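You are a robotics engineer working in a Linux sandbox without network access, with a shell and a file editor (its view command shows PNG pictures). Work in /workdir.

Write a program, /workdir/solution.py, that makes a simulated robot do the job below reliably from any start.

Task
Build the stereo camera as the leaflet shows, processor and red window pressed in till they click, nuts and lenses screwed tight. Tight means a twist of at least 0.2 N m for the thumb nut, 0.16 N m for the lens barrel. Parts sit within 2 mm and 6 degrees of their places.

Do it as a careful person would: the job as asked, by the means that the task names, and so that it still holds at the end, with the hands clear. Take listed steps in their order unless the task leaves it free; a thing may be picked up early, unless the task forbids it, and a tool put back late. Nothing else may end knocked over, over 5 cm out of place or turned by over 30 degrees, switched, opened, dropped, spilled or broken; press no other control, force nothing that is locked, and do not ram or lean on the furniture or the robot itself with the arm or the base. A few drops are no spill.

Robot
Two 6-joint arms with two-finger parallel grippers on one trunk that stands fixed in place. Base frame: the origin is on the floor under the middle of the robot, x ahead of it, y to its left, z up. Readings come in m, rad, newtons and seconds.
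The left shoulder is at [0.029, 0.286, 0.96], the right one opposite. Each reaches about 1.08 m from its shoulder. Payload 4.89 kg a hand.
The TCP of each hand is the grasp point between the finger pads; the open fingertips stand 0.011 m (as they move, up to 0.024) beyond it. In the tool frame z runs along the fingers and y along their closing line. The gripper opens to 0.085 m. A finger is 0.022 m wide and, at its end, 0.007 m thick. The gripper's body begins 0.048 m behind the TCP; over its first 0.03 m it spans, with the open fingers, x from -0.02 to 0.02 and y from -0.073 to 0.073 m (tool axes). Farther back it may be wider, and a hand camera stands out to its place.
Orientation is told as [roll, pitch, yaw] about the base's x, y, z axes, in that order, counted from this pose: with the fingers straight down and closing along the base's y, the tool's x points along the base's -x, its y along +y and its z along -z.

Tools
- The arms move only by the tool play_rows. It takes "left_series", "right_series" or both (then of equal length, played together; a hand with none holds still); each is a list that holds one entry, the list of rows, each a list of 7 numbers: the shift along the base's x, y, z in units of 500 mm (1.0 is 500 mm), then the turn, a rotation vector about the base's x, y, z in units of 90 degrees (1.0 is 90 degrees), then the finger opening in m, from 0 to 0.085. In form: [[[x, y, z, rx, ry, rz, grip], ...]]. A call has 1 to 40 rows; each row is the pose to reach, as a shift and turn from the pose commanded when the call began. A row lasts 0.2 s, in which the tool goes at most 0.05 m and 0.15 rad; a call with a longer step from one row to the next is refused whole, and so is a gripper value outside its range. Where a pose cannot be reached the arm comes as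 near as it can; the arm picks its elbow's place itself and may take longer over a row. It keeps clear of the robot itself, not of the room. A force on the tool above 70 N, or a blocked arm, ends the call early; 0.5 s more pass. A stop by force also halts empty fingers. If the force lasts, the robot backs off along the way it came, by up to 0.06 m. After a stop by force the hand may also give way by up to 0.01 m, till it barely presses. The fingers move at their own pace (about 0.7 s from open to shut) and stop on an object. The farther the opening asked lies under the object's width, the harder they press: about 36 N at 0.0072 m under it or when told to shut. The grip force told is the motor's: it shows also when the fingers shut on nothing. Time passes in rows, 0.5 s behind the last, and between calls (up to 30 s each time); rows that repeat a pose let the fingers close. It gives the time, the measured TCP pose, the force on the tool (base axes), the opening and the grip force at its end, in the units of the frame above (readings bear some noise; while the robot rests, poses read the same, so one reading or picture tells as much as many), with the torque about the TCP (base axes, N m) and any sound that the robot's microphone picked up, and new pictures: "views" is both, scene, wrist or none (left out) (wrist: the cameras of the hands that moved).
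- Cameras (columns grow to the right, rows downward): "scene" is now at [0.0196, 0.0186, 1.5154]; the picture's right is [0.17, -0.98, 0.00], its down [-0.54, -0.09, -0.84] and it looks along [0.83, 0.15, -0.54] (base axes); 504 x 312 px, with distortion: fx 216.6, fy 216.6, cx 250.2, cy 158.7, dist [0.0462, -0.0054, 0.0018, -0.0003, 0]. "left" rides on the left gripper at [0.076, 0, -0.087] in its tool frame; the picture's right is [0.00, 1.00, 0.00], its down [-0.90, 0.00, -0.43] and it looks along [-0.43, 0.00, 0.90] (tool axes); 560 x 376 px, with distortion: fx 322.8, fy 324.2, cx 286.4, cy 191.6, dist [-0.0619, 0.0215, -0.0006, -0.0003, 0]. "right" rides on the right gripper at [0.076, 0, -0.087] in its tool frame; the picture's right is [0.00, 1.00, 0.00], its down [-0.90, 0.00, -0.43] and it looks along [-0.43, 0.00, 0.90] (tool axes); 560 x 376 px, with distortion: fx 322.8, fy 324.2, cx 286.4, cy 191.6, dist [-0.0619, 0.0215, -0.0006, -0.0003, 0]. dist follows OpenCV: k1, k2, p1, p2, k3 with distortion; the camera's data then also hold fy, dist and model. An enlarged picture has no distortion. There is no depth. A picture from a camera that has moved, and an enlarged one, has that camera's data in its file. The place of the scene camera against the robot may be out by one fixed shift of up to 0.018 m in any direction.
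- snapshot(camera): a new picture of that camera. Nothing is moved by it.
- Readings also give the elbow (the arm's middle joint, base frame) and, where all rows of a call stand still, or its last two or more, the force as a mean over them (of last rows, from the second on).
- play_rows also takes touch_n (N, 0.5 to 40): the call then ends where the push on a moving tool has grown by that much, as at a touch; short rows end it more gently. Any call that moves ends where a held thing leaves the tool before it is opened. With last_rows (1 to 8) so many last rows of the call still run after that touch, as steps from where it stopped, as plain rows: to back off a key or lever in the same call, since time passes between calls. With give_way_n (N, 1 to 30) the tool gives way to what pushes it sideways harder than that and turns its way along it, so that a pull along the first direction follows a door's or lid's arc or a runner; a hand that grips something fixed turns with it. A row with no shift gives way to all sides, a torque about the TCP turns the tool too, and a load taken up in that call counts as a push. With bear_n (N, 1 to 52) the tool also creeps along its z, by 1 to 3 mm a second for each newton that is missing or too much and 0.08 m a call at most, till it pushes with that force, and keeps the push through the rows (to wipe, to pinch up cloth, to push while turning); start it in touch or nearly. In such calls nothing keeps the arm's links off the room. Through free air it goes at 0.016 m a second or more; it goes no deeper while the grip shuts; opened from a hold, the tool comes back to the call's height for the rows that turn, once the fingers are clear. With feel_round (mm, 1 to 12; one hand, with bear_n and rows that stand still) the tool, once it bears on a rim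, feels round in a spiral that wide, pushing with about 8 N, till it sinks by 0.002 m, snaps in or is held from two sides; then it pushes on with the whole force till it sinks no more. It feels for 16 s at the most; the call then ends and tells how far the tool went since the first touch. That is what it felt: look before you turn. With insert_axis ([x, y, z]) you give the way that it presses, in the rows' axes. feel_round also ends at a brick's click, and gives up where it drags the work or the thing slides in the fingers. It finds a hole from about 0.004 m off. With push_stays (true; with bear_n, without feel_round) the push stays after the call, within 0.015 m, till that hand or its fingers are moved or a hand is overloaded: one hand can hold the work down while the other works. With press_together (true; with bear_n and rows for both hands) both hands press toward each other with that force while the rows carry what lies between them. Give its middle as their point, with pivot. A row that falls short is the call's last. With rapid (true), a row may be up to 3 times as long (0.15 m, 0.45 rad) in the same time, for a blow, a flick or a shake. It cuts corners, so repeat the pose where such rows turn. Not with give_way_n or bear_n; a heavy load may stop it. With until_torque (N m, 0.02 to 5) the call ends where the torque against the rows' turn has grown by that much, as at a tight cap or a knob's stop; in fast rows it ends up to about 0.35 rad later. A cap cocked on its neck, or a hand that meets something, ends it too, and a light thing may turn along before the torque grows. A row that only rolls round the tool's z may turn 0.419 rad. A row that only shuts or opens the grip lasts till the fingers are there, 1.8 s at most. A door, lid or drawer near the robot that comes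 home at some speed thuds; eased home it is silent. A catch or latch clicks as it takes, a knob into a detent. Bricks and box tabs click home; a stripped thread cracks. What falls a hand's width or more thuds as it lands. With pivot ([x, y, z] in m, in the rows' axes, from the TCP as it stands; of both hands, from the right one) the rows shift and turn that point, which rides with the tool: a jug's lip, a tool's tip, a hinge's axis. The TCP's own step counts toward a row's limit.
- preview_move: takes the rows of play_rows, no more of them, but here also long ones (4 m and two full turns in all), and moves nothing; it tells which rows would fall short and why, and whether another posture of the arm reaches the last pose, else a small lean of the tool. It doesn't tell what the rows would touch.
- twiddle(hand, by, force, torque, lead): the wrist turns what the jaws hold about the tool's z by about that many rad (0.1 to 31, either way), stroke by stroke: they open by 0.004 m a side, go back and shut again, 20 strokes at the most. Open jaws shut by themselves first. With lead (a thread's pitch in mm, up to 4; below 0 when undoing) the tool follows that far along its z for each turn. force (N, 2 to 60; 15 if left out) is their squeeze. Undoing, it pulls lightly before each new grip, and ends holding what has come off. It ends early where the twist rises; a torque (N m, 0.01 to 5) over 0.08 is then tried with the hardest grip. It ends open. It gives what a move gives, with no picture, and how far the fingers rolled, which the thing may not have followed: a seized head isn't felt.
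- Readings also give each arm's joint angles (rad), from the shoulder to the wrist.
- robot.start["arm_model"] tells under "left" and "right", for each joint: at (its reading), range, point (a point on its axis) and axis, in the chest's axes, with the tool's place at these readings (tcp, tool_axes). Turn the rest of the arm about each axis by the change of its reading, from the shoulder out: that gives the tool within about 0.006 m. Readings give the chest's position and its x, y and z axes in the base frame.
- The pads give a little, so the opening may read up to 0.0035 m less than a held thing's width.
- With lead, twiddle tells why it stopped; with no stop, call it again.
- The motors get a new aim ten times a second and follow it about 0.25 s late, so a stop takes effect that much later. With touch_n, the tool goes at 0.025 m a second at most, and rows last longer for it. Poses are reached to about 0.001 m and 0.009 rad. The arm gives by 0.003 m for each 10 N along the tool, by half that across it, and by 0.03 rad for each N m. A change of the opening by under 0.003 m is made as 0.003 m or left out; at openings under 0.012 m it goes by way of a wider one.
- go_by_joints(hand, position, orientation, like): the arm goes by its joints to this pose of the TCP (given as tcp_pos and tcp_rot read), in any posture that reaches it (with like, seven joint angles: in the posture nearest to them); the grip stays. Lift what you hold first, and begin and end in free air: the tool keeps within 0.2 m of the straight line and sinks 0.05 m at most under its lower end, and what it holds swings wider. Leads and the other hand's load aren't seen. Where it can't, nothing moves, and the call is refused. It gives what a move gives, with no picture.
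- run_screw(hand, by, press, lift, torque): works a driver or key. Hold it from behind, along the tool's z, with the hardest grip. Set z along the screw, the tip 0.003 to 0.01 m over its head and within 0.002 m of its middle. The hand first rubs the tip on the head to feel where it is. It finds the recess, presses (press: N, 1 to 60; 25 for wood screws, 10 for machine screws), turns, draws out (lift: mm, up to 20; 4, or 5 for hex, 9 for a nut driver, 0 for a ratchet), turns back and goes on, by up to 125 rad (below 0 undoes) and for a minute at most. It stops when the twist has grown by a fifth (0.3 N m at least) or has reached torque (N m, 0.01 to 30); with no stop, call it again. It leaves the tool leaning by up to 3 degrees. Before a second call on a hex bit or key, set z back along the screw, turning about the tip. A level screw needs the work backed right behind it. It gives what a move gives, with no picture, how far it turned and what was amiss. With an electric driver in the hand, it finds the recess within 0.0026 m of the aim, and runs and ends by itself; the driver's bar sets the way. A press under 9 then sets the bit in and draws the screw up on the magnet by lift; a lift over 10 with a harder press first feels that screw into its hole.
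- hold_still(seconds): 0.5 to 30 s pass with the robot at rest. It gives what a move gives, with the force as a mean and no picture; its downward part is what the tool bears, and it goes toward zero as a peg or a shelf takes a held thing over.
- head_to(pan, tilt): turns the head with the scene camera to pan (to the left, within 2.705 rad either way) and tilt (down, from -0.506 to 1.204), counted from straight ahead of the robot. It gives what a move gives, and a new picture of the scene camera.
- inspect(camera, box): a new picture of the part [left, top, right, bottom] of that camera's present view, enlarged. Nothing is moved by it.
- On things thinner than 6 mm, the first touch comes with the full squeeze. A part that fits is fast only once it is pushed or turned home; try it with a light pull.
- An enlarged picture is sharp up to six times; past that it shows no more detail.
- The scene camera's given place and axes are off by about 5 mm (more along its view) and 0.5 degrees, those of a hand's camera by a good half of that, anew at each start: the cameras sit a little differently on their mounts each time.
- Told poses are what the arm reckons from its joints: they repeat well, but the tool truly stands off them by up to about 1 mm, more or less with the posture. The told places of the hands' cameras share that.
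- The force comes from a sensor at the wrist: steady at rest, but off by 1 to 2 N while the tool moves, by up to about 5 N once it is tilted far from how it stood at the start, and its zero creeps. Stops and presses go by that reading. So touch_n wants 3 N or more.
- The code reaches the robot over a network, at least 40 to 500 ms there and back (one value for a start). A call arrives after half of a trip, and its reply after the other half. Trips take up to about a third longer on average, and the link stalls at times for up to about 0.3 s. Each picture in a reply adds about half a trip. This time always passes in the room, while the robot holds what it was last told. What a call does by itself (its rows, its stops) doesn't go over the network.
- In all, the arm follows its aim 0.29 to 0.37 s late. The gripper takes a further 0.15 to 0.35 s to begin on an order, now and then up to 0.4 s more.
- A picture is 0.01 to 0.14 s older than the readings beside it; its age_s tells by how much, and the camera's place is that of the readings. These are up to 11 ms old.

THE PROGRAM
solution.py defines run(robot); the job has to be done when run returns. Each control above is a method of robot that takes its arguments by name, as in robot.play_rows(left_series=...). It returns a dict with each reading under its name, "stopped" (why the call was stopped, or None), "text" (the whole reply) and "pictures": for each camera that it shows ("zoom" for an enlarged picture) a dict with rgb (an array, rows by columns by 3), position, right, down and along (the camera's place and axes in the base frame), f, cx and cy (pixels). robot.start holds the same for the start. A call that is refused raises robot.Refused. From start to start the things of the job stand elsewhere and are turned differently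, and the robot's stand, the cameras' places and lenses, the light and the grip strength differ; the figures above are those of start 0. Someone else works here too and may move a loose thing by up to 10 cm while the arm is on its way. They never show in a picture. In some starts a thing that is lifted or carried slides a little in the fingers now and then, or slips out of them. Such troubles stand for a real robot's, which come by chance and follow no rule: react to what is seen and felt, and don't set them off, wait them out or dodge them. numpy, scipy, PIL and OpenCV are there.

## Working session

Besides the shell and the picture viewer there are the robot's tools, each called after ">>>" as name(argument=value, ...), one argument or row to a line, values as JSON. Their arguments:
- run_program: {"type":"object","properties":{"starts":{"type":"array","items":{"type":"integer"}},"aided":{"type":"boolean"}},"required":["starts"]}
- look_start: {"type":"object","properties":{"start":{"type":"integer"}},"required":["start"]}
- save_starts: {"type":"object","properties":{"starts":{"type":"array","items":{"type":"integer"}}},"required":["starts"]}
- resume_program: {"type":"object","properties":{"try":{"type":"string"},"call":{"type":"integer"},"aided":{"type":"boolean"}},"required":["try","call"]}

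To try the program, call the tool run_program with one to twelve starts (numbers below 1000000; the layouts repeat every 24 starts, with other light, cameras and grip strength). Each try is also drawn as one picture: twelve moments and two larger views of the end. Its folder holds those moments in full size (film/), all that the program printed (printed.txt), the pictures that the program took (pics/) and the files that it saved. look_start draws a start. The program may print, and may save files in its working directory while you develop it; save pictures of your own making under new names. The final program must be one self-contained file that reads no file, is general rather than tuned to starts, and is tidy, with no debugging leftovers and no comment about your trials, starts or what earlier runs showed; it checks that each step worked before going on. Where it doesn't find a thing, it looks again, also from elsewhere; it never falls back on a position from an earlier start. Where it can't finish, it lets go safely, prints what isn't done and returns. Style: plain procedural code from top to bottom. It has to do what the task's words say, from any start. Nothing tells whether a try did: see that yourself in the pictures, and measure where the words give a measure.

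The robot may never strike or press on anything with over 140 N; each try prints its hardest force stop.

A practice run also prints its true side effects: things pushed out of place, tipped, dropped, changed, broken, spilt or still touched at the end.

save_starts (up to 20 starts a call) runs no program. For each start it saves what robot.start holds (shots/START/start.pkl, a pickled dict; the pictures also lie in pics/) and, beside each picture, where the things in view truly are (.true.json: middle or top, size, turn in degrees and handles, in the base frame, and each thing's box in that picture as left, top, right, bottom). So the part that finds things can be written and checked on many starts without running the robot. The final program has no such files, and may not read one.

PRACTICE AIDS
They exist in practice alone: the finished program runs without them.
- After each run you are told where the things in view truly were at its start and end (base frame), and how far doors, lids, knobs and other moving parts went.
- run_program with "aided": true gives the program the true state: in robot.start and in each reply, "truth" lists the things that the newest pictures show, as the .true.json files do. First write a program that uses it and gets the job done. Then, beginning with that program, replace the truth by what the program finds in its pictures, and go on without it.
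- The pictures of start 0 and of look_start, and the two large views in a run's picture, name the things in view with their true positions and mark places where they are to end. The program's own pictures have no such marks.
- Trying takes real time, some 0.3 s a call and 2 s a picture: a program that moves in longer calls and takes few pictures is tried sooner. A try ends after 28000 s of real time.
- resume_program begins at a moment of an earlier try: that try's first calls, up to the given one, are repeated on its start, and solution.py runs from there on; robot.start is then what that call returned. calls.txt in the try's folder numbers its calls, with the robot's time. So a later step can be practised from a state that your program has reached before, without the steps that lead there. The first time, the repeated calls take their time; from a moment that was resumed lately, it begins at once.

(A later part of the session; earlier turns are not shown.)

```bash
cd /workdir && ls runs | tail -15 && cat runs/058_start164/printed.txt | tail -30 && grep -n -i -E "found|blob|odd|forget|make_out|calib" runs/058_start164/trace.txt | head -80; cat /tmp/sk_p4.txt | tail -30
```

```text
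056_start153
056_start154
057_start145
058_start155
058_start156
058_start157
058_start158
058_start159
058_start160
058_start161
058_start162
058_start163
058_start164
058_start165
058_start166
Setback: no thumb nut is to be seen
Setback: no thumb nut is to be seen
Setback: no thumb nut is to be seen
Setback: no thumb nut is to be seen
Setback: no thumb nut is to be seen
Setback: no thumb nut is to be seen
Setback: no thumb nut is to be seen
Setback: no thumb nut is to be seen
Not done: thumb nut, red window, lens barrel, lens barrel
2:[   7 c6] calibrate left 1.00 [-4.08 -1.25 -3.88 -0.48 -1.2  -1.59]
3:[  13 c10] calibrate right 1.00 [-1.88  0.45  1.93  1.24 -1.93 -6.93]
6:[  16 c13]   blob 0 [ 832. -266.] 42 -> board [ 835.88 -261.86] -31 [('board', 1.0), ('board', 0.76), ('nut', 0.66)]
7:[  16 c14]   blob 1 [ 813. -404.] 21 -> projector [ 812.29 -404.12] -0 [('projector', 1.0), ('filter', 0.27), ('lens', 0.22)]
9:[  20 c17]   blob 2 [ 870. -116.] 47 -> lens [ 866.   -118.68] -0 [('lens', 0.96), ('processor', 0.25), ('nut', 0.24)]
11:[  23 c20]   blob 3 [916.  66.] 252 -> cover [911.35  69.57] -92 [('cover', 0.91), ('cover', 0.76), ('plate', 0.15)]
12:[  23 c21]   blob 4 [1071.  198.] 80 -> None None None [('processor', 0.33), ('board', 0.14), ('processor', 0.13)]
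13:[  23 c22]   blob 5 [995. 194.] 35 -> filter [998.55 197.18] -0 [('filter', 1.0), ('projector', 0.29), ('window', 0.25)]
15:[  27 c25]   blob 6 [782. -62.] 257 -> plate [784.01 -61.97] 92 [('plate', 0.94), ('plate', 0.7), ('cover', 0.14)]
16:[  27 c26]   blob 7 [669. -67.] 41 -> board [671.76 -66.28] 46 [('board', 1.0), ('board', 0.99), ('nut', 0.8)]
17:[  27 c27]   blob 8 [ 664. -213.] 29 -> window [ 664.16 -212.53] 0 [('window', 1.0), ('filter', 0.28), ('nut', 0.24)]
18:[  27 c28]   blob 9 [ 661. -143.] 25 -> nut [ 661.28 -142.23] -0 [('nut', 0.89), ('window', 0.27), ('lens', 0.2)]
19:[  27 c29]   blob 10 [717.  13.] 25 -> filter [718.19  14.03] 0 [('filter', 1.0), ('projector', 0.32), ('nut', 0.27)]
25:[  44 c40]   blob 11 [709. 228.] 53 -> processor [713.01 233.28] -46 [('processor', 0.85), ('processor', 0.85), ('lens', 0.21)]
35:[  71 c59] found 11 [('board', 672, -66), ('board', 836, -262), ('cover', 911, 70), ('filter', 718, 14), ('filter', 999, 197), ('lens', 866, -119), ('nut', 661, -142), ('plate', 784, -62), ('processor', 713, 233), ('projector', 812, -404), ('window', 664, -213)]
277:[ 707 c433]   blob 76 [ 842. -133.] 14 -> None None None [('lens', 0.16), ('nut', 0.08), ('projector', 0.07)]
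284:[ 715 c440]   blob 77 [852. -84.] 20 -> None None None [('lens', 0.33), ('nut', 0.11), ('processor', 0.09)]
420:[ 904 c575]   blob 79 [854. -84.] 20 -> None None None [('lens', 0.32), ('nut', 0.14), ('processor', 0.09)]
438:[ 929 c591]   blob 81 [1072.  199.] 81 -> None None None [('processor', 0.34), ('lens', 0.16), ('processor', 0.13)]
533:[1062 c687]   blob 82 [ 842. -133.] 14 -> None None None [('lens', 0.1), ('nut', 0.08), ('projector', 0.05)]
540:[1070 c694]   blob 83 [855. -85.] 20 -> None None None [('lens', 0.35), ('processor', 0.09), ('nut', 0.08)]
558:[1096 c710]   blob 85 [1072.  201.] 70 -> None None None [('processor', 0.36), ('processor', 0.14), ('board', 0.12)]
676:[1262 c827]   blob 87 [1071.  199.] 79 -> None None None [('processor', 0.28), ('board', 0.13), ('processor', 0.13)]
794:[1428 c944]   blob 89 [1071.  201.] 73 -> None None None [('processor', 0.37), ('board', 0.13), ('processor', 0.13)]
895:[1569 c1046]   blob 90 [855. -85.] 23 -> None None None [('lens', 0.32), ('nut', 0.12), ('projector', 0.09)]
913:[1595 c1062]   blob 92 [1072.  199.] 76 -> None None None [('processor', 0.35), ('processor', 0.13), ('lens', 0.13)]
1008:[1728 c1158]   blob 93 [ 841. -136.] 12 -> None None None [('nut', 0.07), ('projector', 0.0), ('filter', 0.0)]
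1015:[1736 c1165]   blob 94 [855. -84.] 20 -> None None None [('lens', 0.33), ('nut', 0.09), ('processor', 0.08)]
1033:[1761 c1181]   blob 96 [1073.  199.] 84 -> None None None [('processor', 0.32), ('processor', 0.15), ('board', 0.1)]cat: /tmp/sk_p4.txt: No such file or directory
```

```bash
cd /workdir && cat src/45_survey.py src/50_plan.py
```

```text
# ---------------------------------------------------------------- Finding the parts that stand on the table

def colours(image):
    """The colour of each pixel against the table's green."""
    logs = np.log(image + 10)
    colour = np.dstack([logs[..., ::2] - logs[..., 1:2], logs.mean(2)])
    green = (colour[..., 0] < -0.08) & (colour[..., 1] < 0) & (image[..., 1] > 50)
    return colour - (np.median(colour[green], 0) if green.mean() > 0.02 else (-0.15, -0.1, 5))


def off_table(image):
    colour = colours(image)
    return (norm(colour[..., :2], axis=2) > 0.11) | (colour[..., 2] < -0.8)


def coloured_like(image, kind):
    """Which pixels have the part's colour, which glare may have paled."""
    seen, known = (np.multiply(colour, (1, 1, 0.2)) for colour in (colours(image), COLOURS[kind]))
    expected = np.clip(seen @ known / (known @ known), 0.6, 1)[..., None] * known
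    return norm(seen - expected, axis=2) < 0.45 * norm(expected, axis=2)


def silhouette(view, corners, margin=0):
    at, depth = project(view, corners)
    shape, border = np.zeros(view["image"].shape[:2], np.uint8), cv2.convexHull(at.round().astype(np.int32))
    if depth.min() > 30:
        cv2.fillConvexPoly(shape, border, 1)
        cv2.polylines(shape, [border], True, 1, 1 + int(2 * margin * view["f"] / depth.mean()))
    return shape > 0


def on_level(view, pixels, level):
    """The points at this height that the pixels show."""
    rays = np.column_stack([(pixels - view["centre"]) / view["f"], np.ones(len(pixels))]) @ view["pose"][:3, :3].T
    return view["pose"][:3, 3] + rays * (level - view["pose"][2, 3]) / np.minimum(rays[:, 2:], -0.1)


def extent(view, blob, level):
    """The pose of a blob that lies at this height, with x along its longer side, its length and its width."""
    points = on_level(view, np.argwhere(blob)[:, ::-1], level)
    middle, sides, angle = cv2.minAreaRect(points[:, :2].astype(np.float32))
    return frame((*middle, level), (np.radians(angle) + (sides[0] < sides[1]) * pi / 2) * Z), max(sides), min(sides)


def find_table():
    """Looks for the table's green top with the scene camera, and tells whether it was found. Its front is the
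    long side that is nearer to the robot."""
    for pan in (0.1, 0.4, -0.2, 0.7, -0.5):
        picture = call("head_to", pan=pan, tilt=0.85)["pictures"]["scene"]
        view = enlarge("scene", (0, 0, *picture["rgb"].shape[1::-1]))
        green = cv2.morphologyEx((~off_table(view["image"])).astype(np.uint8), cv2.MORPH_OPEN, np.ones((5, 5)))
        _, labels, boxes, _ = cv2.connectedComponentsWithStats(green)
        top = (green > 0) & (boxes[labels, 4] > 0.1 * green.sum())
        if top.any():
            middle, length, width = extent(view, top, TABLE)
            if length > 1000 and 650 < width < 800:
                inward = middle @ frame(turn=np.sign(middle[:2, 1] @ middle[:2, 3]) * pi / 2 * Z)
                bench["table"] = inward @ frame((-width / 2, -length / 2, 0))
                return True
    return False


def identify(hand, view, place, length):
    """The upright part that makes a blob of this length at this place in the view, if there is one."""
    if 200 < length < 330:
        guesses = [(kind, yaw_of(place) + flip, 0.1) for kind in ("plate", "cover") for flip in (0, pi)]
    elif 10 < length < 85:
        guesses = [(kind, yaw, pi / 4 + 0.1) for kind, model in PARTS.items()
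                   if 0.2 < model["radius"] / length < 1.2 for yaw in np.arange(0, model["period"] or 1, pi / 2)]
    else:
        return None
    closer, middle = zoom(hand, place[:3, 3], length / 2 + 12), project(view, place[:3, 3])[0]
    best, found = 0.76, None
    for kind, yaw, swing in guesses:
        thing = {"kind": kind, "seat": None}
        guess = frame(on_level(view, middle[None], TABLE + PARTS[kind]["height"] / 2)[0], yaw * Z)
        thing["pose"], share = measure(thing, closer, upright(guess, TABLE), 10, swing)
        if share > best:
            best, found = share, thing
    return found


def look_around(hand):
    """Brings what is known of the parts and of the bare table up to date with all that the hand's camera shows.
    Gives the places where something lies that is no upright part."""
    view = zoom(hand, tool(hand)[:3, 3], np.inf)
    taken = off_table(view["image"])
    for thing in [thing for thing in things if thing["seat"] is None]:
        shape = silhouette(view, hull(thing))
        whole = shape.sum() > 30 and not shape[[0, -1]].any() and not shape[:, [0, -1]].any()
        if whole and taken[shape].mean() < 0.15:
            forget(thing)
    fingers = [carry(tool(hand), box_points(finger_boxes(gap_of(hand))[side::2], 50)) for side in (0, 1)]
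    veiled = silhouette(view, fingers[0], 2) | silhouette(view, fingers[1], 2)
    strange, places = np.zeros_like(taken), []
    while True:
        for thing in things:
            taken &= ~silhouette(view, hull(thing), 6)
        count, labels, boxes, _ = cv2.connectedComponentsWithStats((taken & ~strange & ~veiled).astype(np.uint8))
        whole = np.all((boxes[:, :2] > 0) & (boxes[:, :2] + boxes[:, 2:4] < taken.shape[::-1]), 1)
        blobs = [label for label in range(1, count) if whole[label] and boxes[label, 4] > 25]
        if not blobs:
            break
        blob = labels == max(blobs, key=lambda label: boxes[label, 4])
        place, length, _ = extent(view, blob, TABLE + 10)
        ours = in_workplace(place[:3, 3], 40)
        found = identify(hand, view, place, length) if ours else None
        if found and not any(norm((found["pose"] - thing["pose"])[:2, 3]) < 12 for thing in things):
            things.append(found)
        elif binary_dilation(blob)[veiled].any():
            veiled |= blob
        else:
            strange |= blob
            if ours and 10 < length < 330:
                places.append(place)
    at = project(view, CELLS)[0]
    state = sample(np.where(strange, 1, np.where(taken | veiled, 0, 2)).astype(np.float32), at)
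    inside = np.all((at > 2) & (at < np.array(taken.shape[::-1]) - 3), 2) & in_workplace(CELLS)
    bench["bare"][inside & (state == 2)] = 1
    bench["bare"][inside & (state == 1)] = 0
    return places


# ---------------------------------------------------------------- Making out a part that has fallen

def clearance(points):
    """How far the points lie outside all known parts."""
    return heights_over(solids_around(), points).max(1).min(0, initial=np.inf)


def likely_points(kind, views, place):
    """Up to six points around the place, outside the known parts, at which the views show the part's colour.
    It counts for less where a known part shows."""
    model = PARTS[kind]
    if model["long"]:
        return [np.r_[place[:2, 3], TABLE + 32]]
    points, found = grid((80, 80, 32), 4) + (*place[:2, 3], TABLE + 36), []
    free = clearance(points)
    votes = (free > 3) & (np.minimum(free, points[:, 2] - TABLE) < 22)
    for view in views:
        at, depth = project(view, points)
        known = np.any([silhouette(view, hull(other)) for other in things], 0)
        size, patches = min(model["radius"], 16) * view["f"] / depth.mean(), view["patches"] * (1 - 0.6 * known)
        spots = cv2.GaussianBlur(patches, (0, 0), 0.6 * size) - cv2.GaussianBlur(patches, (0, 0), 2 * size)
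        votes = votes * np.maximum(sample(np.pad(spots[1:-1, 1:-1], 1), at[None])[0], 0.01)
    while len(found) < 6 and votes.max() > 0.04 ** len(views):
        found.append(points[votes.argmax()])
        votes[norm((points - found[-1])[:, :2], axis=1) < 22] = 0
    return found


def slanted(kind, yaw):
    """The attitudes of a part that lies top up, level or propped on something; a long one keeps about its yaw."""
    model = PARTS[kind]
    if model["long"]:
        yaws = [yaw + flip + swing for flip in (0, pi) for swing in grid([0.3], 0.06)[:, 0]]
    else:
        yaws = np.arange(0, model["period"] or 0.1, 0.3)
    most = np.array([0.45, min(0.45, 12 / model["radius"]), 0])
    slants = [np.zeros(3)] + [most * frame(turn=way * pi / 3 * Z)[:3, 0] for way in range(6)]
    return [frame(turn=yaw * Z) @ frame(turn=slant) for yaw in yaws for slant in slants]


def tumbled(kind):
    """The attitudes of a part that leans far over, lies on its side or is upside down, grouped by their tilt."""
    ways = np.arange(24) * pi / 12
    if PARTS[kind]["period"]:
        yaws, tilts, inverted = (0, pi / 2), (0.8, 1.83), [(way, pi, 0) for way in ways[:12]]
    else:
        yaws, tilts, inverted = (0,), (0.7, 1.1, pi / 2, 2.3), [(0, pi, 0)]
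    groups = [[(way, tilt, yaw) for way in ways for yaw in yaws] for tilt in tilts] + [inverted]
    return [[frame(turn=turn) for turn in Rotation.from_euler("ZYZ", angles).as_rotvec()] for angles in groups]


def believable(thing, views, share):
    """Whether enough edges bear the thing's pose out, its colour shows there, and it neither floats nor is sunk
    into the table, the back plate or another part."""
    patches = np.concatenate([view["patches"][silhouette(view, hull(thing))] for view in views])
    middle, corners = carry(thing["pose"], [PARTS[thing["kind"]]["height"] / 2 * Z]), hull(thing)
    covered = clearance(corners * (1, 1, 0) + (TABLE + 5) * Z) < -2
    lowest = np.min(corners[:, 2] - TABLE - 9 * covered)
    borne = lowest > -4.5 and min(lowest, clearance(corners).min()) < 8
    needed = 0.5 if top_up(thing["pose"]) or thing["kind"] not in TUMBLING else 0.35
    return share > needed and patches.mean() > 0.2 and clearance(middle)[0] > 2 and borne


def best_attitude(thing, views, point, attitudes):
    """Tries the thing in each attitude around the point. Gives the best pose that can be believed, if there is
    one, after the share of the edges that bear it out."""
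    model, starts, fits = PARTS[thing["kind"]], [], [(0, 0, None)]
    span, grain = np.clip(model["radius"] / 2, 6, 20), np.clip(model["radius"] / 8, 2, 4)
    shifts, skip = grid((span, span, 16 if model["long"] else 10), grain), 1 + int(model["radius"] / 25)
    for attitude in attitudes:
        pose = frame(point) @ attitude @ frame(-model["height"] / 2 * Z)
        lowest = carry(pose, model["corners"])[:, 2].min() - TABLE
        level = grain * max(0, round(lowest / grain))
        pose = raised(pose, level - lowest)
        sights = [(view, edges) for view in views if len(edges := shown(thing, pose, view)[::skip])]
        starts.append(search(sights, [pose], shifts[shifts[:, 2] >= -level], grain))
    for pose, _ in sorted(starts, key=lambda start: -start[1])[:6]:
        for _ in range(3):
            sights = [(view, edges) for view in views if len(edges := shown(thing, pose, view)) > 8]
            if len(sights) < 2:
                break
            pose, share = fit(sights, pose, (5, 5, 5, 0.15, 0.15, 0.15 if model["period"] else 1e-4), pose)
        else:
            if believable(dict(thing, pose=pose), views, share):
                fits.append(((share - 0.25) * sum(len(edges) for _, edges in sights), share, pose))
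    return max(fits, key=lambda entry: entry[0])[1:]


def make_out(kind, views, place):
    """The part of this kind that the views show around the place, however it lies, if there is one."""
    thing, fits = {"kind": kind, "seat": None}, [(0, None)]
    views = [dict(view, patches=coloured_like(view["image"], kind)) for view in views]
    for point in likely_points(kind, views, place):
        fits.append(best_attitude(thing, views, point, slanted(kind, yaw_of(place))))
        if kind in TUMBLING and fits[-1][0] < 0.82:
            fits += [best_attitude(thing, views, point, group) for group in tumbled(kind)]
        if max(share for share, _ in fits) > 0.5:
            break
    share, pose = max(fits, key=lambda entry: entry[0])
    return dict(thing, pose=pose) if share else None


# ---------------------------------------------------------------- Choosing hand, hold and place

FINGER_ROOM = 16        # how much wider than a part the fingers come down around it
RELEASE_ROOM = 6        # and how much wider they open to let go of it
HIGHEST = TABLE + 130   # the TCP has to get this high over any place that it works at
DEEPEST = 380           # up to this far from the table's front edge a hand can turn freely


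@cache
def hand_points(opening):
    boxes = finger_boxes(opening)
    return np.vstack([box_points(boxes[:2], 4), box_points(boxes[2:], 8), box_points(BODY_BOXES, 15)])


def gaps(points, solids):
    """How far each solid lies from the nearest of the points."""
    return heights_over(solids, points).max(1).min(1)


def stretch_left(hand, point, turned=DOWN):
    """How far the arm stays short of its full stretch with the tool over the point."""
    return posture(hand, frame((*point[:2], HIGHEST) - turned[:3, 3]) @ turned)[0]


def strain(hand, pose, opening, solids):
    """How awkward a pose of the tool is: infinite where the arm can't take it or the hand would touch something."""
    slack, _, roll = posture(hand, pose)
    slack = min(slack, stretch_left(hand, pose[:3, 3], pose))
    if slack < 4 or abs(roll) > 2.85:
        return np.inf
    points = carry(pose, hand_points(opening))
    to_leaflet = WORKPLACE[0] - (on_table(points) @ (1, 0, -0.45)).max()
    points = points[points[:, 2] < max(TABLE + 85, points[:, 2].min() + 1)]
    room = gaps(points, solids[gaps(pose[None, :3, 3], solids) < norm(points - pose[:3, 3], axis=1).max() + 12])
    if np.any(room < 0.5) or points[:, 2].min() < TABLE + 1 or to_leaflet < -10:
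        return np.inf
    return 0.5 * abs(roll) + 20 / slack + np.sum(6 / (room[room < 12] + 2) - 6 / 14) + max(0, 2 - to_leaflet / 20)


def cheapest(ways):
    """The possible ones of these ways, by the cost that each begins with."""
    return sorted((way for way in ways if way[0] < np.inf), key=lambda way: way[0])


def holds(kind, pitch, roll):
    """The poses of the tool, in the part's frame, with which it can hold the upright part. To reach farther
    it can lean about its closing line (pitch) and across it (roll)."""
    model = PARTS[kind]
    leaning = 4 + 4 * np.sin(abs(pitch)) + (model["width"] / 2 + 2) * np.sin(abs(roll))
    fingertip = frame((-7 * np.sign(pitch), 0, tip_reach(model["width"]))) @ DOWN
    return [frame((x, 0, leaning if pitch or roll else model["grip_at"]), yaw * Z)
            @ frame(turn=roll * X) @ frame(turn=pitch * Y) @ fingertip
            for yaw in model["grip_yaws"] for x in ((0, -25, 25) if model["long"] else (0,))]


def takes(thing, start, room=FINGER_ROOM, leans=((0, 0),)):
    """The ways to take the thing at the start, the least awkward first: (cost, hand, hold)."""
    solids, opening = solids_around(thing), PARTS[thing["kind"]]["width"] + room
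    return cheapest((strain(hand, start @ hold, opening, solids) + 4 * abs(pitch) + 8 * abs(roll)
                     + 0.04 * abs(carry(hold, 22 * Z)[0]), hand, hold)
                    for pitch, roll in leans for hold in holds(thing["kind"], pitch, roll) for hand in SIDES)


def leaning_takes(thing):
    rolls = (0, 0.15, -0.15, 0.3, -0.3) if thing["kind"] in ("cover", "processor") else (0,)
    return takes(thing, thing["pose"], leans=[(pitch, roll) for pitch in grid([0.61], 0.15)[:, 0] for roll in rolls])


def alike(kind, pose):
    """The poses in which the part is the same as in this one."""
    return [pose @ frame(turn=turn * Z) for turn in np.arange(0, 2 * pi - 0.01, PARTS[kind]["period"] or pi / 12)]


def direct_way(thing, start, goal):
    """The least awkward way to take the thing from start to goal in one upright hold: (cost, hand, hold, goal)."""
    model, solids, ways = PARTS[thing["kind"]], solids_around(thing), []
    options = takes(thing, start)
    for side in SIDES:
        for cost, hand, hold in [option for option in options if option[1] == side][:24 if model["period"] else 3]:
            ways += [(cost + strain(hand, end @ hold, model["width"] + RELEASE_ROOM, solids)
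                      + 0.15 * abs(coordinates(hand, end @ hold) - coordinates(hand, start @ hold))[6], hand, hold, end)
                     for end in alike(thing["kind"], goal)]
    return min(ways, key=lambda way: way[0], default=(np.inf, None, None, None))


def room_map(thing, turned):
    """For each cell of the map: how much bare table there would be around the thing there, turned as in this pose."""
    bare, footprint = bench["bare"].copy(), np.zeros((31, 31), np.uint8)
    for other in things:
        if other is not thing:
            block_out(bare, other)
    corners = PARTS[thing["kind"]]["corners"] @ turned[:2, :3].T
    cv2.fillConvexPoly(footprint, cv2.convexHull(np.round(15 + corners / CELL).astype(np.int32)), 1)
    return cv2.erode(CELL * (cv2.distanceTransform(bare, cv2.DIST_L2, 5) - 1), footprint, borderValue=0)


def free_spots(thing, toward):
    """Poses in which the thing would stand free on the table, the roomiest and least out of the way first."""
    places, spots = CELLS[::2, ::2].reshape(-1, 3), []
    detour = norm(places - thing["pose"][:3, 3], axis=1) + 1.2 * norm(places - toward, axis=1)
    for turn in grid([pi / 2], pi / 12)[:, 0] if PARTS[thing["kind"]]["period"] else [0]:
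        yaw = yaw_of(thing["pose"]) + turn
        room = room_map(thing, frame(turn=yaw * Z))[::2, ::2].ravel()
        spots += [(way / 100 + 60 / gap + abs(turn), place, yaw)
                  for way, gap, place in zip(detour, room, places) if gap > 12]
    return (frame(place, yaw * Z) for _, place, yaw in cheapest(spots))


def stopover(thing, hand, hold, toward, suits=lambda spot: True):
    """A free spot where this hold can set the thing down and that suits what is to come, if there is one."""
    solids, opening = solids_around(thing), PARTS[thing["kind"]]["width"] + FINGER_ROOM
    spots = (spot for spot in free_spots(thing, toward)
             if stretch_left(hand, spot[:3, 3]) > 20 and suits(spot) and strain(hand, spot @ hold, opening, solids) < 4)
    return next(spots, None)


def relay_way(thing, toward, suits):
    """How to move the thing to a free spot that suits, if there is a way: (hand, hold, spot)."""
    for _, hand, hold in takes(thing, thing["pose"])[:4] or leaning_takes(thing)[:8]:
        spot = stopover(thing, hand, hold, toward, suits)
        if spot is not None:
            return hand, hold, spot
    return None


def bottleneck(thing, toward, suits):
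    """The pose around which loose parts keep the thing from being moved: where it stands or where it would go."""
    known, can_take = list(things), bool(leaning_takes(thing))
    things[:] = [other for other in known if other is thing or other["seat"] is not None]
    way = relay_way(thing, toward, suits)
    things[:] = known
    return way[2] if way and can_take else thing["pose"]


def grip_lines(kind, tilt):
    """Where to hold a part that is to be put down at this tilt: the tool's yaws, the solid that the pads meet
    and points along the middle of it. The processor stays lying only on a long side, so it is laid by its ends."""
    model = PARTS[kind]
    if kind == "processor" and abs(tilt) > 1:
        return (0, pi), model["solids"][1], grid((10, 0, 0), 1) + Z
    yaws = np.arange(4) * pi / 2 if kind == "processor" else model["grip_yaws"]
    return yaws, model["solids"][0], np.outer(np.arange(*ends_of(model["solids"][0])) + 0.5, Z)


def turning_holds(thing, tilt):
    """The holds that can take a fallen part as it lies and put it down at this tilt from upright, with the
    fingertips clear of what is under it both times: (cost, hold, width, the part's pose over the new spot)."""
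    model, floor = PARTS[thing["kind"]], hull(thing)[:, 2].min()
    yaws, solid, core = grip_lines(thing["kind"], tilt)
    for yaw in yaws:
        turned = frame(turn=yaw * Z)
        width, tips = width_of(solid, turned[:3, 1]), carry(turned, grid((12, 0, 20), 1.5) + 15 * Z)
        laid = frame(turn=tilt * Y) @ inv(turned) @ frame(-model["height"] / 2 * Z)
        laid = raised(laid, -carry(laid, model["corners"])[:, 2].min())
        for lean in grid([1.16], 0.115)[:, 0]:
            fingers = turned @ frame(turn=(lean - tilt) * Y)
            slope, steepness = (thing["pose"] @ fingers)[2, 1:3]
            if steepness < 0.4 or abs(slope) > 0.5:
                continue
            on_pad = (core - tips[:, None]) @ fingers[:3, :3]
            contact = np.sum((np.abs(on_pad[..., 0]) < 9.5) & (on_pad[..., 2] > 1.5), 1)
            merit = np.minimum(contact, 12) - 0.1 * np.abs(on_pad[..., 0].mean(1))
            corners = tips[:, None] + carry(fingers, grid((1, 1, 0), 1) * (11, width / 2 + 14, 0))
            merit *= (abs(tilt) > 1 or corners[..., 2].min(1) > 2.5) & (carry(laid, corners)[..., 2].min(1) > 1.5)
            height = carry(thing["pose"], corners)[..., 2].min(1) - floor
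            for best in {np.argmax(merit * (height > margin)) for margin in (1.5, 3.5, 6, 11)}:
                if merit[best] > 3.5 and height[best] > 1.5:
                    cost = 30 / merit[best] + lean ** 2 + np.arccos(min(steepness, 1)) ** 2 + 6 * abs(slope)
                    hold = frame(tips[best]) @ fingers @ frame(tip_reach(width) * Z) @ DOWN
                    yield cost + 6 * abs(tilt), hold, width, laid


def way_up(thing):
    """How to put a fallen part down upright, or at least nearer to that, if there is a way: (hand, hold, width,
    room, new pose). It is put down with the hand leaning sideways, so that the wrist keeps clear of the table."""
    lying, solids = np.arccos(min(thing["pose"][2, 2], 1)), solids_around(thing)
    for tilts in ((0, 0.25, -0.25), (1.72, -1.72), (pi,))[:1 + (lying > 0.6) + (lying > 2.2)]:
        options = [option for tilt in tilts for option in turning_holds(thing, tilt)]
        for room in (FINGER_ROOM, FINGER_ROOM / 2, FINGER_ROOM / 4):
            ways = cheapest((cost + strain(hand, thing["pose"] @ hold, width + room, solids), hand, hold, width, laid)
                            for cost, hold, width, laid in options for hand in SIDES)
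            for _, hand, hold, width, laid in ways[:4]:
                for yaw in (pi / 2, -pi / 2):
                    stand_in = dict(thing, pose=frame(thing["pose"][:3, 3], yaw * Z))
                    spot = stopover(stand_in, hand, laid @ hold, (720, 240 * SIDES[hand], TABLE))
                    if spot is not None:
                        return hand, hold, width, room, spot @ laid
    return None


# ---------------------------------------------------------------- Getting about

def route(hand, goal):
    """The poses of the tool from here to the goal that take its load round other things rather than over them."""
    load, ends = hands[hand]["load"], [aim(hand), goal]
    if not load:
        return ends
    first, last = (end @ hands[hand]["in_hand"] for end in ends)
    tight = np.minimum(room_map(load, first), room_map(load, last)) < 5
    nodes = [cell for cell in CELLS[::4, ::4][~tight[::4, ::4]]
             if all(stretch_left(hand, cell, end) > 40 for end in ends)]
    nodes = np.array([first[:3, 3], last[:3, 3], *nodes])[:, :2]
    cells = cells_at(np.linspace(nodes[:, None], nodes, 40))
    lengths = norm(nodes[:, None] - nodes, axis=2) * (1 + 10 * tight[cells[..., 1], cells[..., 0]].mean(0))
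    before, path = shortest_path(lengths + 60, indices=0, return_predecessors=True)[1], [1]
    while path[0]:
        path.insert(0, before[path[0]])
    covered = np.cumsum(norm(np.diff(nodes[path], axis=0), axis=1))
    start, end = (coordinates(hand, pose) for pose in ends)
    for node, share in zip(path[1:-1], covered / (covered[-1] + 1e-9)):
        aside = nodes[node] - nodes[0] - share * (nodes[1] - nodes[0])
        ends.insert(-1, frame((*aside, 0)) @ pose_at(start + share * (end - start)))
    return ends


def clear_height(hand, stations):
    """The height of the TCP at which the hand and its load pass over all that is near the way through these poses."""
    load, leaning = hands[hand]["load"], max(station[2, 2] for station in stations) > -0.99
    way = np.concatenate([np.linspace(a[:3, 3], b[:3, 3], 30) for a, b in zip(stations, stations[1:] + stations[-1:])])
    reach = max(160 if leaning else 70, PARTS[load["kind"]]["radius"] + 45 if load else 0)
    top = max([TABLE + 10] + [hull(thing)[:, 2].max() for thing in things
                              if thing is not load and distance_to(thing, way) < reach])
    if not load:
        return top + 55
    corners = carry(hands[hand]["in_hand"], PARTS[load["kind"]]["corners"])
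    return top + (28 if leaning else 12) - min((corners @ station[2, :3]).min() for station in stations)


def go(hand, goal, pace=45):
    """A move through free air, which nothing should stop."""
    if not move(hand, goal, pace):
        raise Setback(f"the {hand} arm was stopped: {bench['readings']['stopped']}")


def settle(hand, goal):
    """The arm is set in whole millimetres and half degrees: trims it to the setting nearest to the goal."""
    grain = np.repeat([1, pi / 360], (3, 4))
    steps = np.round((coordinates(hand, goal) - coordinates(hand, tool(hand))) / grain)
    if steps.any():
        go(hand, pose_at(coordinates(hand, aim(hand)) + grain * steps), 4)


def cross(hand, goal):
    """Goes up, across and down to the goal."""
    stations, pace = route(hand, goal), 18 if hands[hand]["load"] else 45
    level = clear_height(hand, stations)
    for index, station in enumerate(stations):
        if station[2, 3] < level - 1 or 0 < index < len(stations) - 1:
            go(hand, raised(station, max(0, level - station[2, 3])), pace)
    go(hand, goal, pace)


def in_the_open(x, y, height):
    """The place at this height over the table, drawn back from the leaflet and the wall."""
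    return frame((x, y, TABLE + height) - max(0, on_table((x, y, 0))[0] - DEEPEST) * bench["table"][:3, 0])


def park(hand):
    cross(hand, in_the_open(470, 430 * SIDES[hand], 230) @ DOWN)
    hands[hand]["out"] = False


def travel(hand, goal):
    """Crosses to the goal once the other arm has made room."""
    for other in SIDES:
        if other != hand and hands[other]["out"]:
            park(other)
    hands[hand]["out"] = True
    cross(hand, goal)


def rise_over(hand, x, y, height=260, yaw=0):
    """Takes the camera high over this place; far places are looked at from nearer by, with the hand leaning."""
    place = in_the_open(np.clip(x, 400, 820), np.clip(y, -520, 520), height)
    travel(hand, place @ frame(turn=-0.25 * (x > 780) * Y) @ frame(turn=yaw * Z) @ DOWN)
    if hands[hand]["opening"] < 85:
        set_fingers(hand, 85)


def hand_for(pose):
    return "left" if pose[1, 3] > 0 else "right"


# ---------------------------------------------------------------- Searching

def seek(kind, place):
    """Looks from three sides for a part that may lie anyhow around the place, and notes it if it is there."""
    hand, (x, y), views = hand_for(place), place[:2, 3], []
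    for yaw in (-1.7, 0, 1.7):
        rise_over(hand, x - 25 * np.cos(yaw), y - 25 * np.sin(yaw), 170, yaw)
        views.append(zoom(hand, (x, y, TABLE + 15), max(80, 1.2 * PARTS[kind]["radius"])))
    thing = make_out(kind, views, place)
    if thing is None:
        return
    thing["pose"] = raised(thing["pose"], max(0, TABLE - hull(thing)[:, 2].min()))
    if thing["pose"][2, 2] > 0.99:
        seat = inv(bench["work"]) @ thing["pose"] if "work" in bench else None
        if height_of(thing) < 3:
            thing["pose"] = upright(thing["pose"], TABLE)
        elif seat is not None and any(is_in_place(kind, seat, step) for step in STEPS):
            thing["seat"] = upright(seat, seat[2, 3])
    things.append(thing)


def is_in_place(kind, seat, step):
    """Whether a part in this pose on the back plate sits as the step would put it."""
    period = PARTS[kind]["period"]
    turn = wrap(yaw_of(seat) * 2 * pi / period) * period / (2 * pi) if period else 0
    return (step["kind"] == kind and norm(seat[:2, 3] - (step["x"], 0)) < (5 if kind in SCREWED else 2)
            and abs(turn) < 0.1 and step["home"] - 2 < seat[2, 3] < step["rest"] + 1.5)


def scan(hand, x, y, height=260, wanted=None):
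    """Looks at the table from over this place. While a part of the wanted kind is missing, whatever lies
    there and is no upright part is looked at closely."""
    rise_over(hand, x, y, height)
    for place in look_around(hand):
        if wanted and missing(wanted):
            seek(wanted, place)


def survey(shift=0, wanted=None):
    """Looks over the whole table within reach, or until a part of the wanted kind is found."""
    for hand in sorted(SIDES, key=lambda hand: not hands[hand]["out"]):
        for row, x in enumerate((810, 660, 530, 400)):
            for y in SIDES[hand] * np.array([400, 230, 70])[::(-1) ** row]:
                if in_workplace((x, y, 0), 60) and not loose(wanted):
                    scan(hand, x - shift / 4, y + shift, 260 + abs(shift) / 2, wanted)


def hunt(kind, last):
    """Looks for a part around the pose in which it was lost. What seems to stand just there is looked at closely."""
    scan(hand_for(last), last[0, 3] - 60, last[1, 3], wanted=kind)
    for thing in loose(kind):
        if norm((thing["pose"] - last)[:2, 3]) < 6 and not fallen(thing):
            forget(thing)
    if missing(kind):
        seek(kind, last)
```

```bash
cd /workdir && sed -n 1,40p runs/058_start164/trace.txt | cut -c1-200; ls runs/058_start164 | head -20; ls /tmp/sk_* ; cat dev/ts.sh; pgrep -af python | head
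```

```text
[   1 c2] table [ 565.65 -461.71] 0.6191855669021731
[   7 c6] calibrate left 1.00 [-4.08 -1.25 -3.88 -0.48 -1.2  -1.59]
[  13 c10] calibrate right 1.00 [-1.88  0.45  1.93  1.24 -1.93 -6.93]
[  13 c10] survey ()
[  16 c11] look_around ('right', array([ 810.3, -400.6,  999.7]))
[  16 c13]   blob 0 [ 832. -266.] 42 -> board [ 835.88 -261.86] -31 [('board', 1.0), ('board', 0.76), ('nut', 0.66)]
[  16 c14]   blob 1 [ 813. -404.] 21 -> projector [ 812.29 -404.12] -0 [('projector', 1.0), ('filter', 0.27), ('lens', 0.22)]
[  20 c15] look_around ('right', array([ 810. , -230.1, 1000. ]))
[  20 c17]   blob 2 [ 870. -116.] 47 -> lens [ 866.   -118.68] -0 [('lens', 0.96), ('processor', 0.25), ('nut', 0.24)]
[  23 c18] look_around ('right', array([ 809.4,  -70.2, 1000.1]))
[  23 c20]   blob 3 [916.  66.] 252 -> cover [911.35  69.57] -92 [('cover', 0.91), ('cover', 0.76), ('plate', 0.15)]
[  23 c21]   blob 4 [1071.  198.] 80 -> None None None [('processor', 0.33), ('board', 0.14), ('processor', 0.13)]
[  23 c22]   blob 5 [995. 194.] 35 -> filter [998.55 197.18] -0 [('filter', 1.0), ('projector', 0.29), ('window', 0.25)]
[  27 c23] look_around ('right', array([ 660.2,  -69.9, 1000.4]))
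[  27 c25]   blob 6 [782. -62.] 257 -> plate [784.01 -61.97] 92 [('plate', 0.94), ('plate', 0.7), ('cover', 0.14)]
[  27 c26]   blob 7 [669. -67.] 41 -> board [671.76 -66.28] 46 [('board', 1.0), ('board', 0.99), ('nut', 0.8)]
[  27 c27]   blob 8 [ 664. -213.] 29 -> window [ 664.16 -212.53] 0 [('window', 1.0), ('filter', 0.28), ('nut', 0.24)]
[  27 c28]   blob 9 [ 661. -143.] 25 -> nut [ 661.28 -142.23] -0 [('nut', 0.89), ('window', 0.27), ('lens', 0.2)]
[  27 c29]   blob 10 [717.  13.] 25 -> filter [718.19  14.03] 0 [('filter', 1.0), ('projector', 0.32), ('nut', 0.27)]
[  33 c30] look_around ('right', array([ 660.2, -229.9,  999.7]))
[  36 c32] look_around ('right', array([ 660., -400., 1000.]))
[  38 c34] look_around ('right', array([ 529.8, -400. ,  999.7]))
[  41 c36] look_around ('right', array([ 529.9, -229.5, 1000.2]))
[  44 c38] look_around ('right', array([ 530.2,  -70.1, 1000.4]))
[  44 c40]   blob 11 [709. 228.] 53 -> processor [713.01 233.28] -46 [('processor', 0.85), ('processor', 0.85), ('lens', 0.21)]
[  51 c42] look_around ('left', array([ 810.1,  400.2, 1000.4]))
[  54 c44] look_around ('left', array([ 809.9,  229.5, 1000.1]))
[  56 c46] look_around ('left', array([ 809.9,   70.1, 1000. ]))
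[  59 c48] look_around ('left', array([659.9,  70.2, 999.7]))
[  61 c50] look_around ('left', array([ 659.6,  229.8, 1000.4]))
[  64 c52] look_around ('left', array([ 660.2,  400.1, 1000.3]))
[  66 c54] look_around ('left', array([529.8, 400.5, 999.8]))
[  69 c56] look_around ('left', array([ 529.8,  229.6, 1000.3]))
[  71 c58] look_around ('left', array([ 530.4,   69.9, 1000.1]))
[  71 c59] found 11 [('board', 672, -66), ('board', 836, -262), ('cover', 911, 70), ('filter', 718, 14), ('filter', 999, 197), ('lens', 866, -119), ('nut', 661, -142), ('plate', 784, -62), ('processor
[  71 c59] === step 0 processor -19
[  71 c59] pick ('left', 'processor', array([713.01, 233.28]), 'lean 0.00', 'posture', array([173.43,  -0.08,   0.84]))
[  76 c62]    see 12 processor share 1.00 n 95 d [-0.47 -0.74 -0.07] [-0.05 -0.07  0.07] at [712.15 233.12 739.93]
[  81 c66]    see 13 processor share 1.00 n 40 d [ 0.16 -0.26  0.08] [ 0.03 -0.    0.08] at [712.07 232.82 740.01]
[  81 c66]    route [[712, 233], [840, 100], [824, -79]]
bare.png
calls.txt
film
film.png
log.pkl
pics
printed.txt
solution.py
state_00_c59.pkl
state_01_c90.pkl
state_02_c114.pkl
state_03_c137.pkl
state_04_c159.pkl
state_05_c181.pkl
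state_06_c222.pkl
state_07_c257.pkl
state_08_c1055.pkl
state_08_c1174.pkl
state_08_c349.pkl
state_08_c467.pkl
/tmp/sk_base.txt
/tmp/sk_base_0.pkl
/tmp/sk_base_0.txt
/tmp/sk_base_1.pkl
/tmp/sk_base_1.txt
/tmp/sk_p1.txt
/tmp/sk_p1_0.pkl
/tmp/sk_p1_0.txt
/tmp/sk_p1_1.pkl
/tmp/sk_p1_1.txt
/tmp/sk_p2.txt
/tmp/sk_p2_0.pkl
/tmp/sk_p2_0.txt
/tmp/sk_p2_1.pkl
/tmp/sk_p2_1.txt
/tmp/sk_p2l.txt
/tmp/sk_p2l_0.pkl
/tmp/sk_p2l_0.txt
/tmp/sk_p2l_1.pkl
/tmp/sk_p2l_1.txt
/tmp/sk_p3.txt
/tmp/sk_p3_0.pkl
/tmp/sk_p3_0.txt
/tmp/sk_p3_1.pkl
/tmp/sk_p3_1.txt
/tmp/sk_p4_0.txt
/tmp/sk_p4_1.txt
export OMP_NUM_THREADS=1 OPENBLAS_NUM_THREADS=1
python3 dev/t_seek2.py 0 2 "$@" > /tmp/sk_$1_0.txt 2>&1 &
python3 dev/t_seek2.py 1 2 "$@" > /tmp/sk_$1_1.txt 2>&1; wait
cat /tmp/sk_$1_?.txt | sort -n > /tmp/sk_$1.txt; cat /tmp/sk_$1.txt
```

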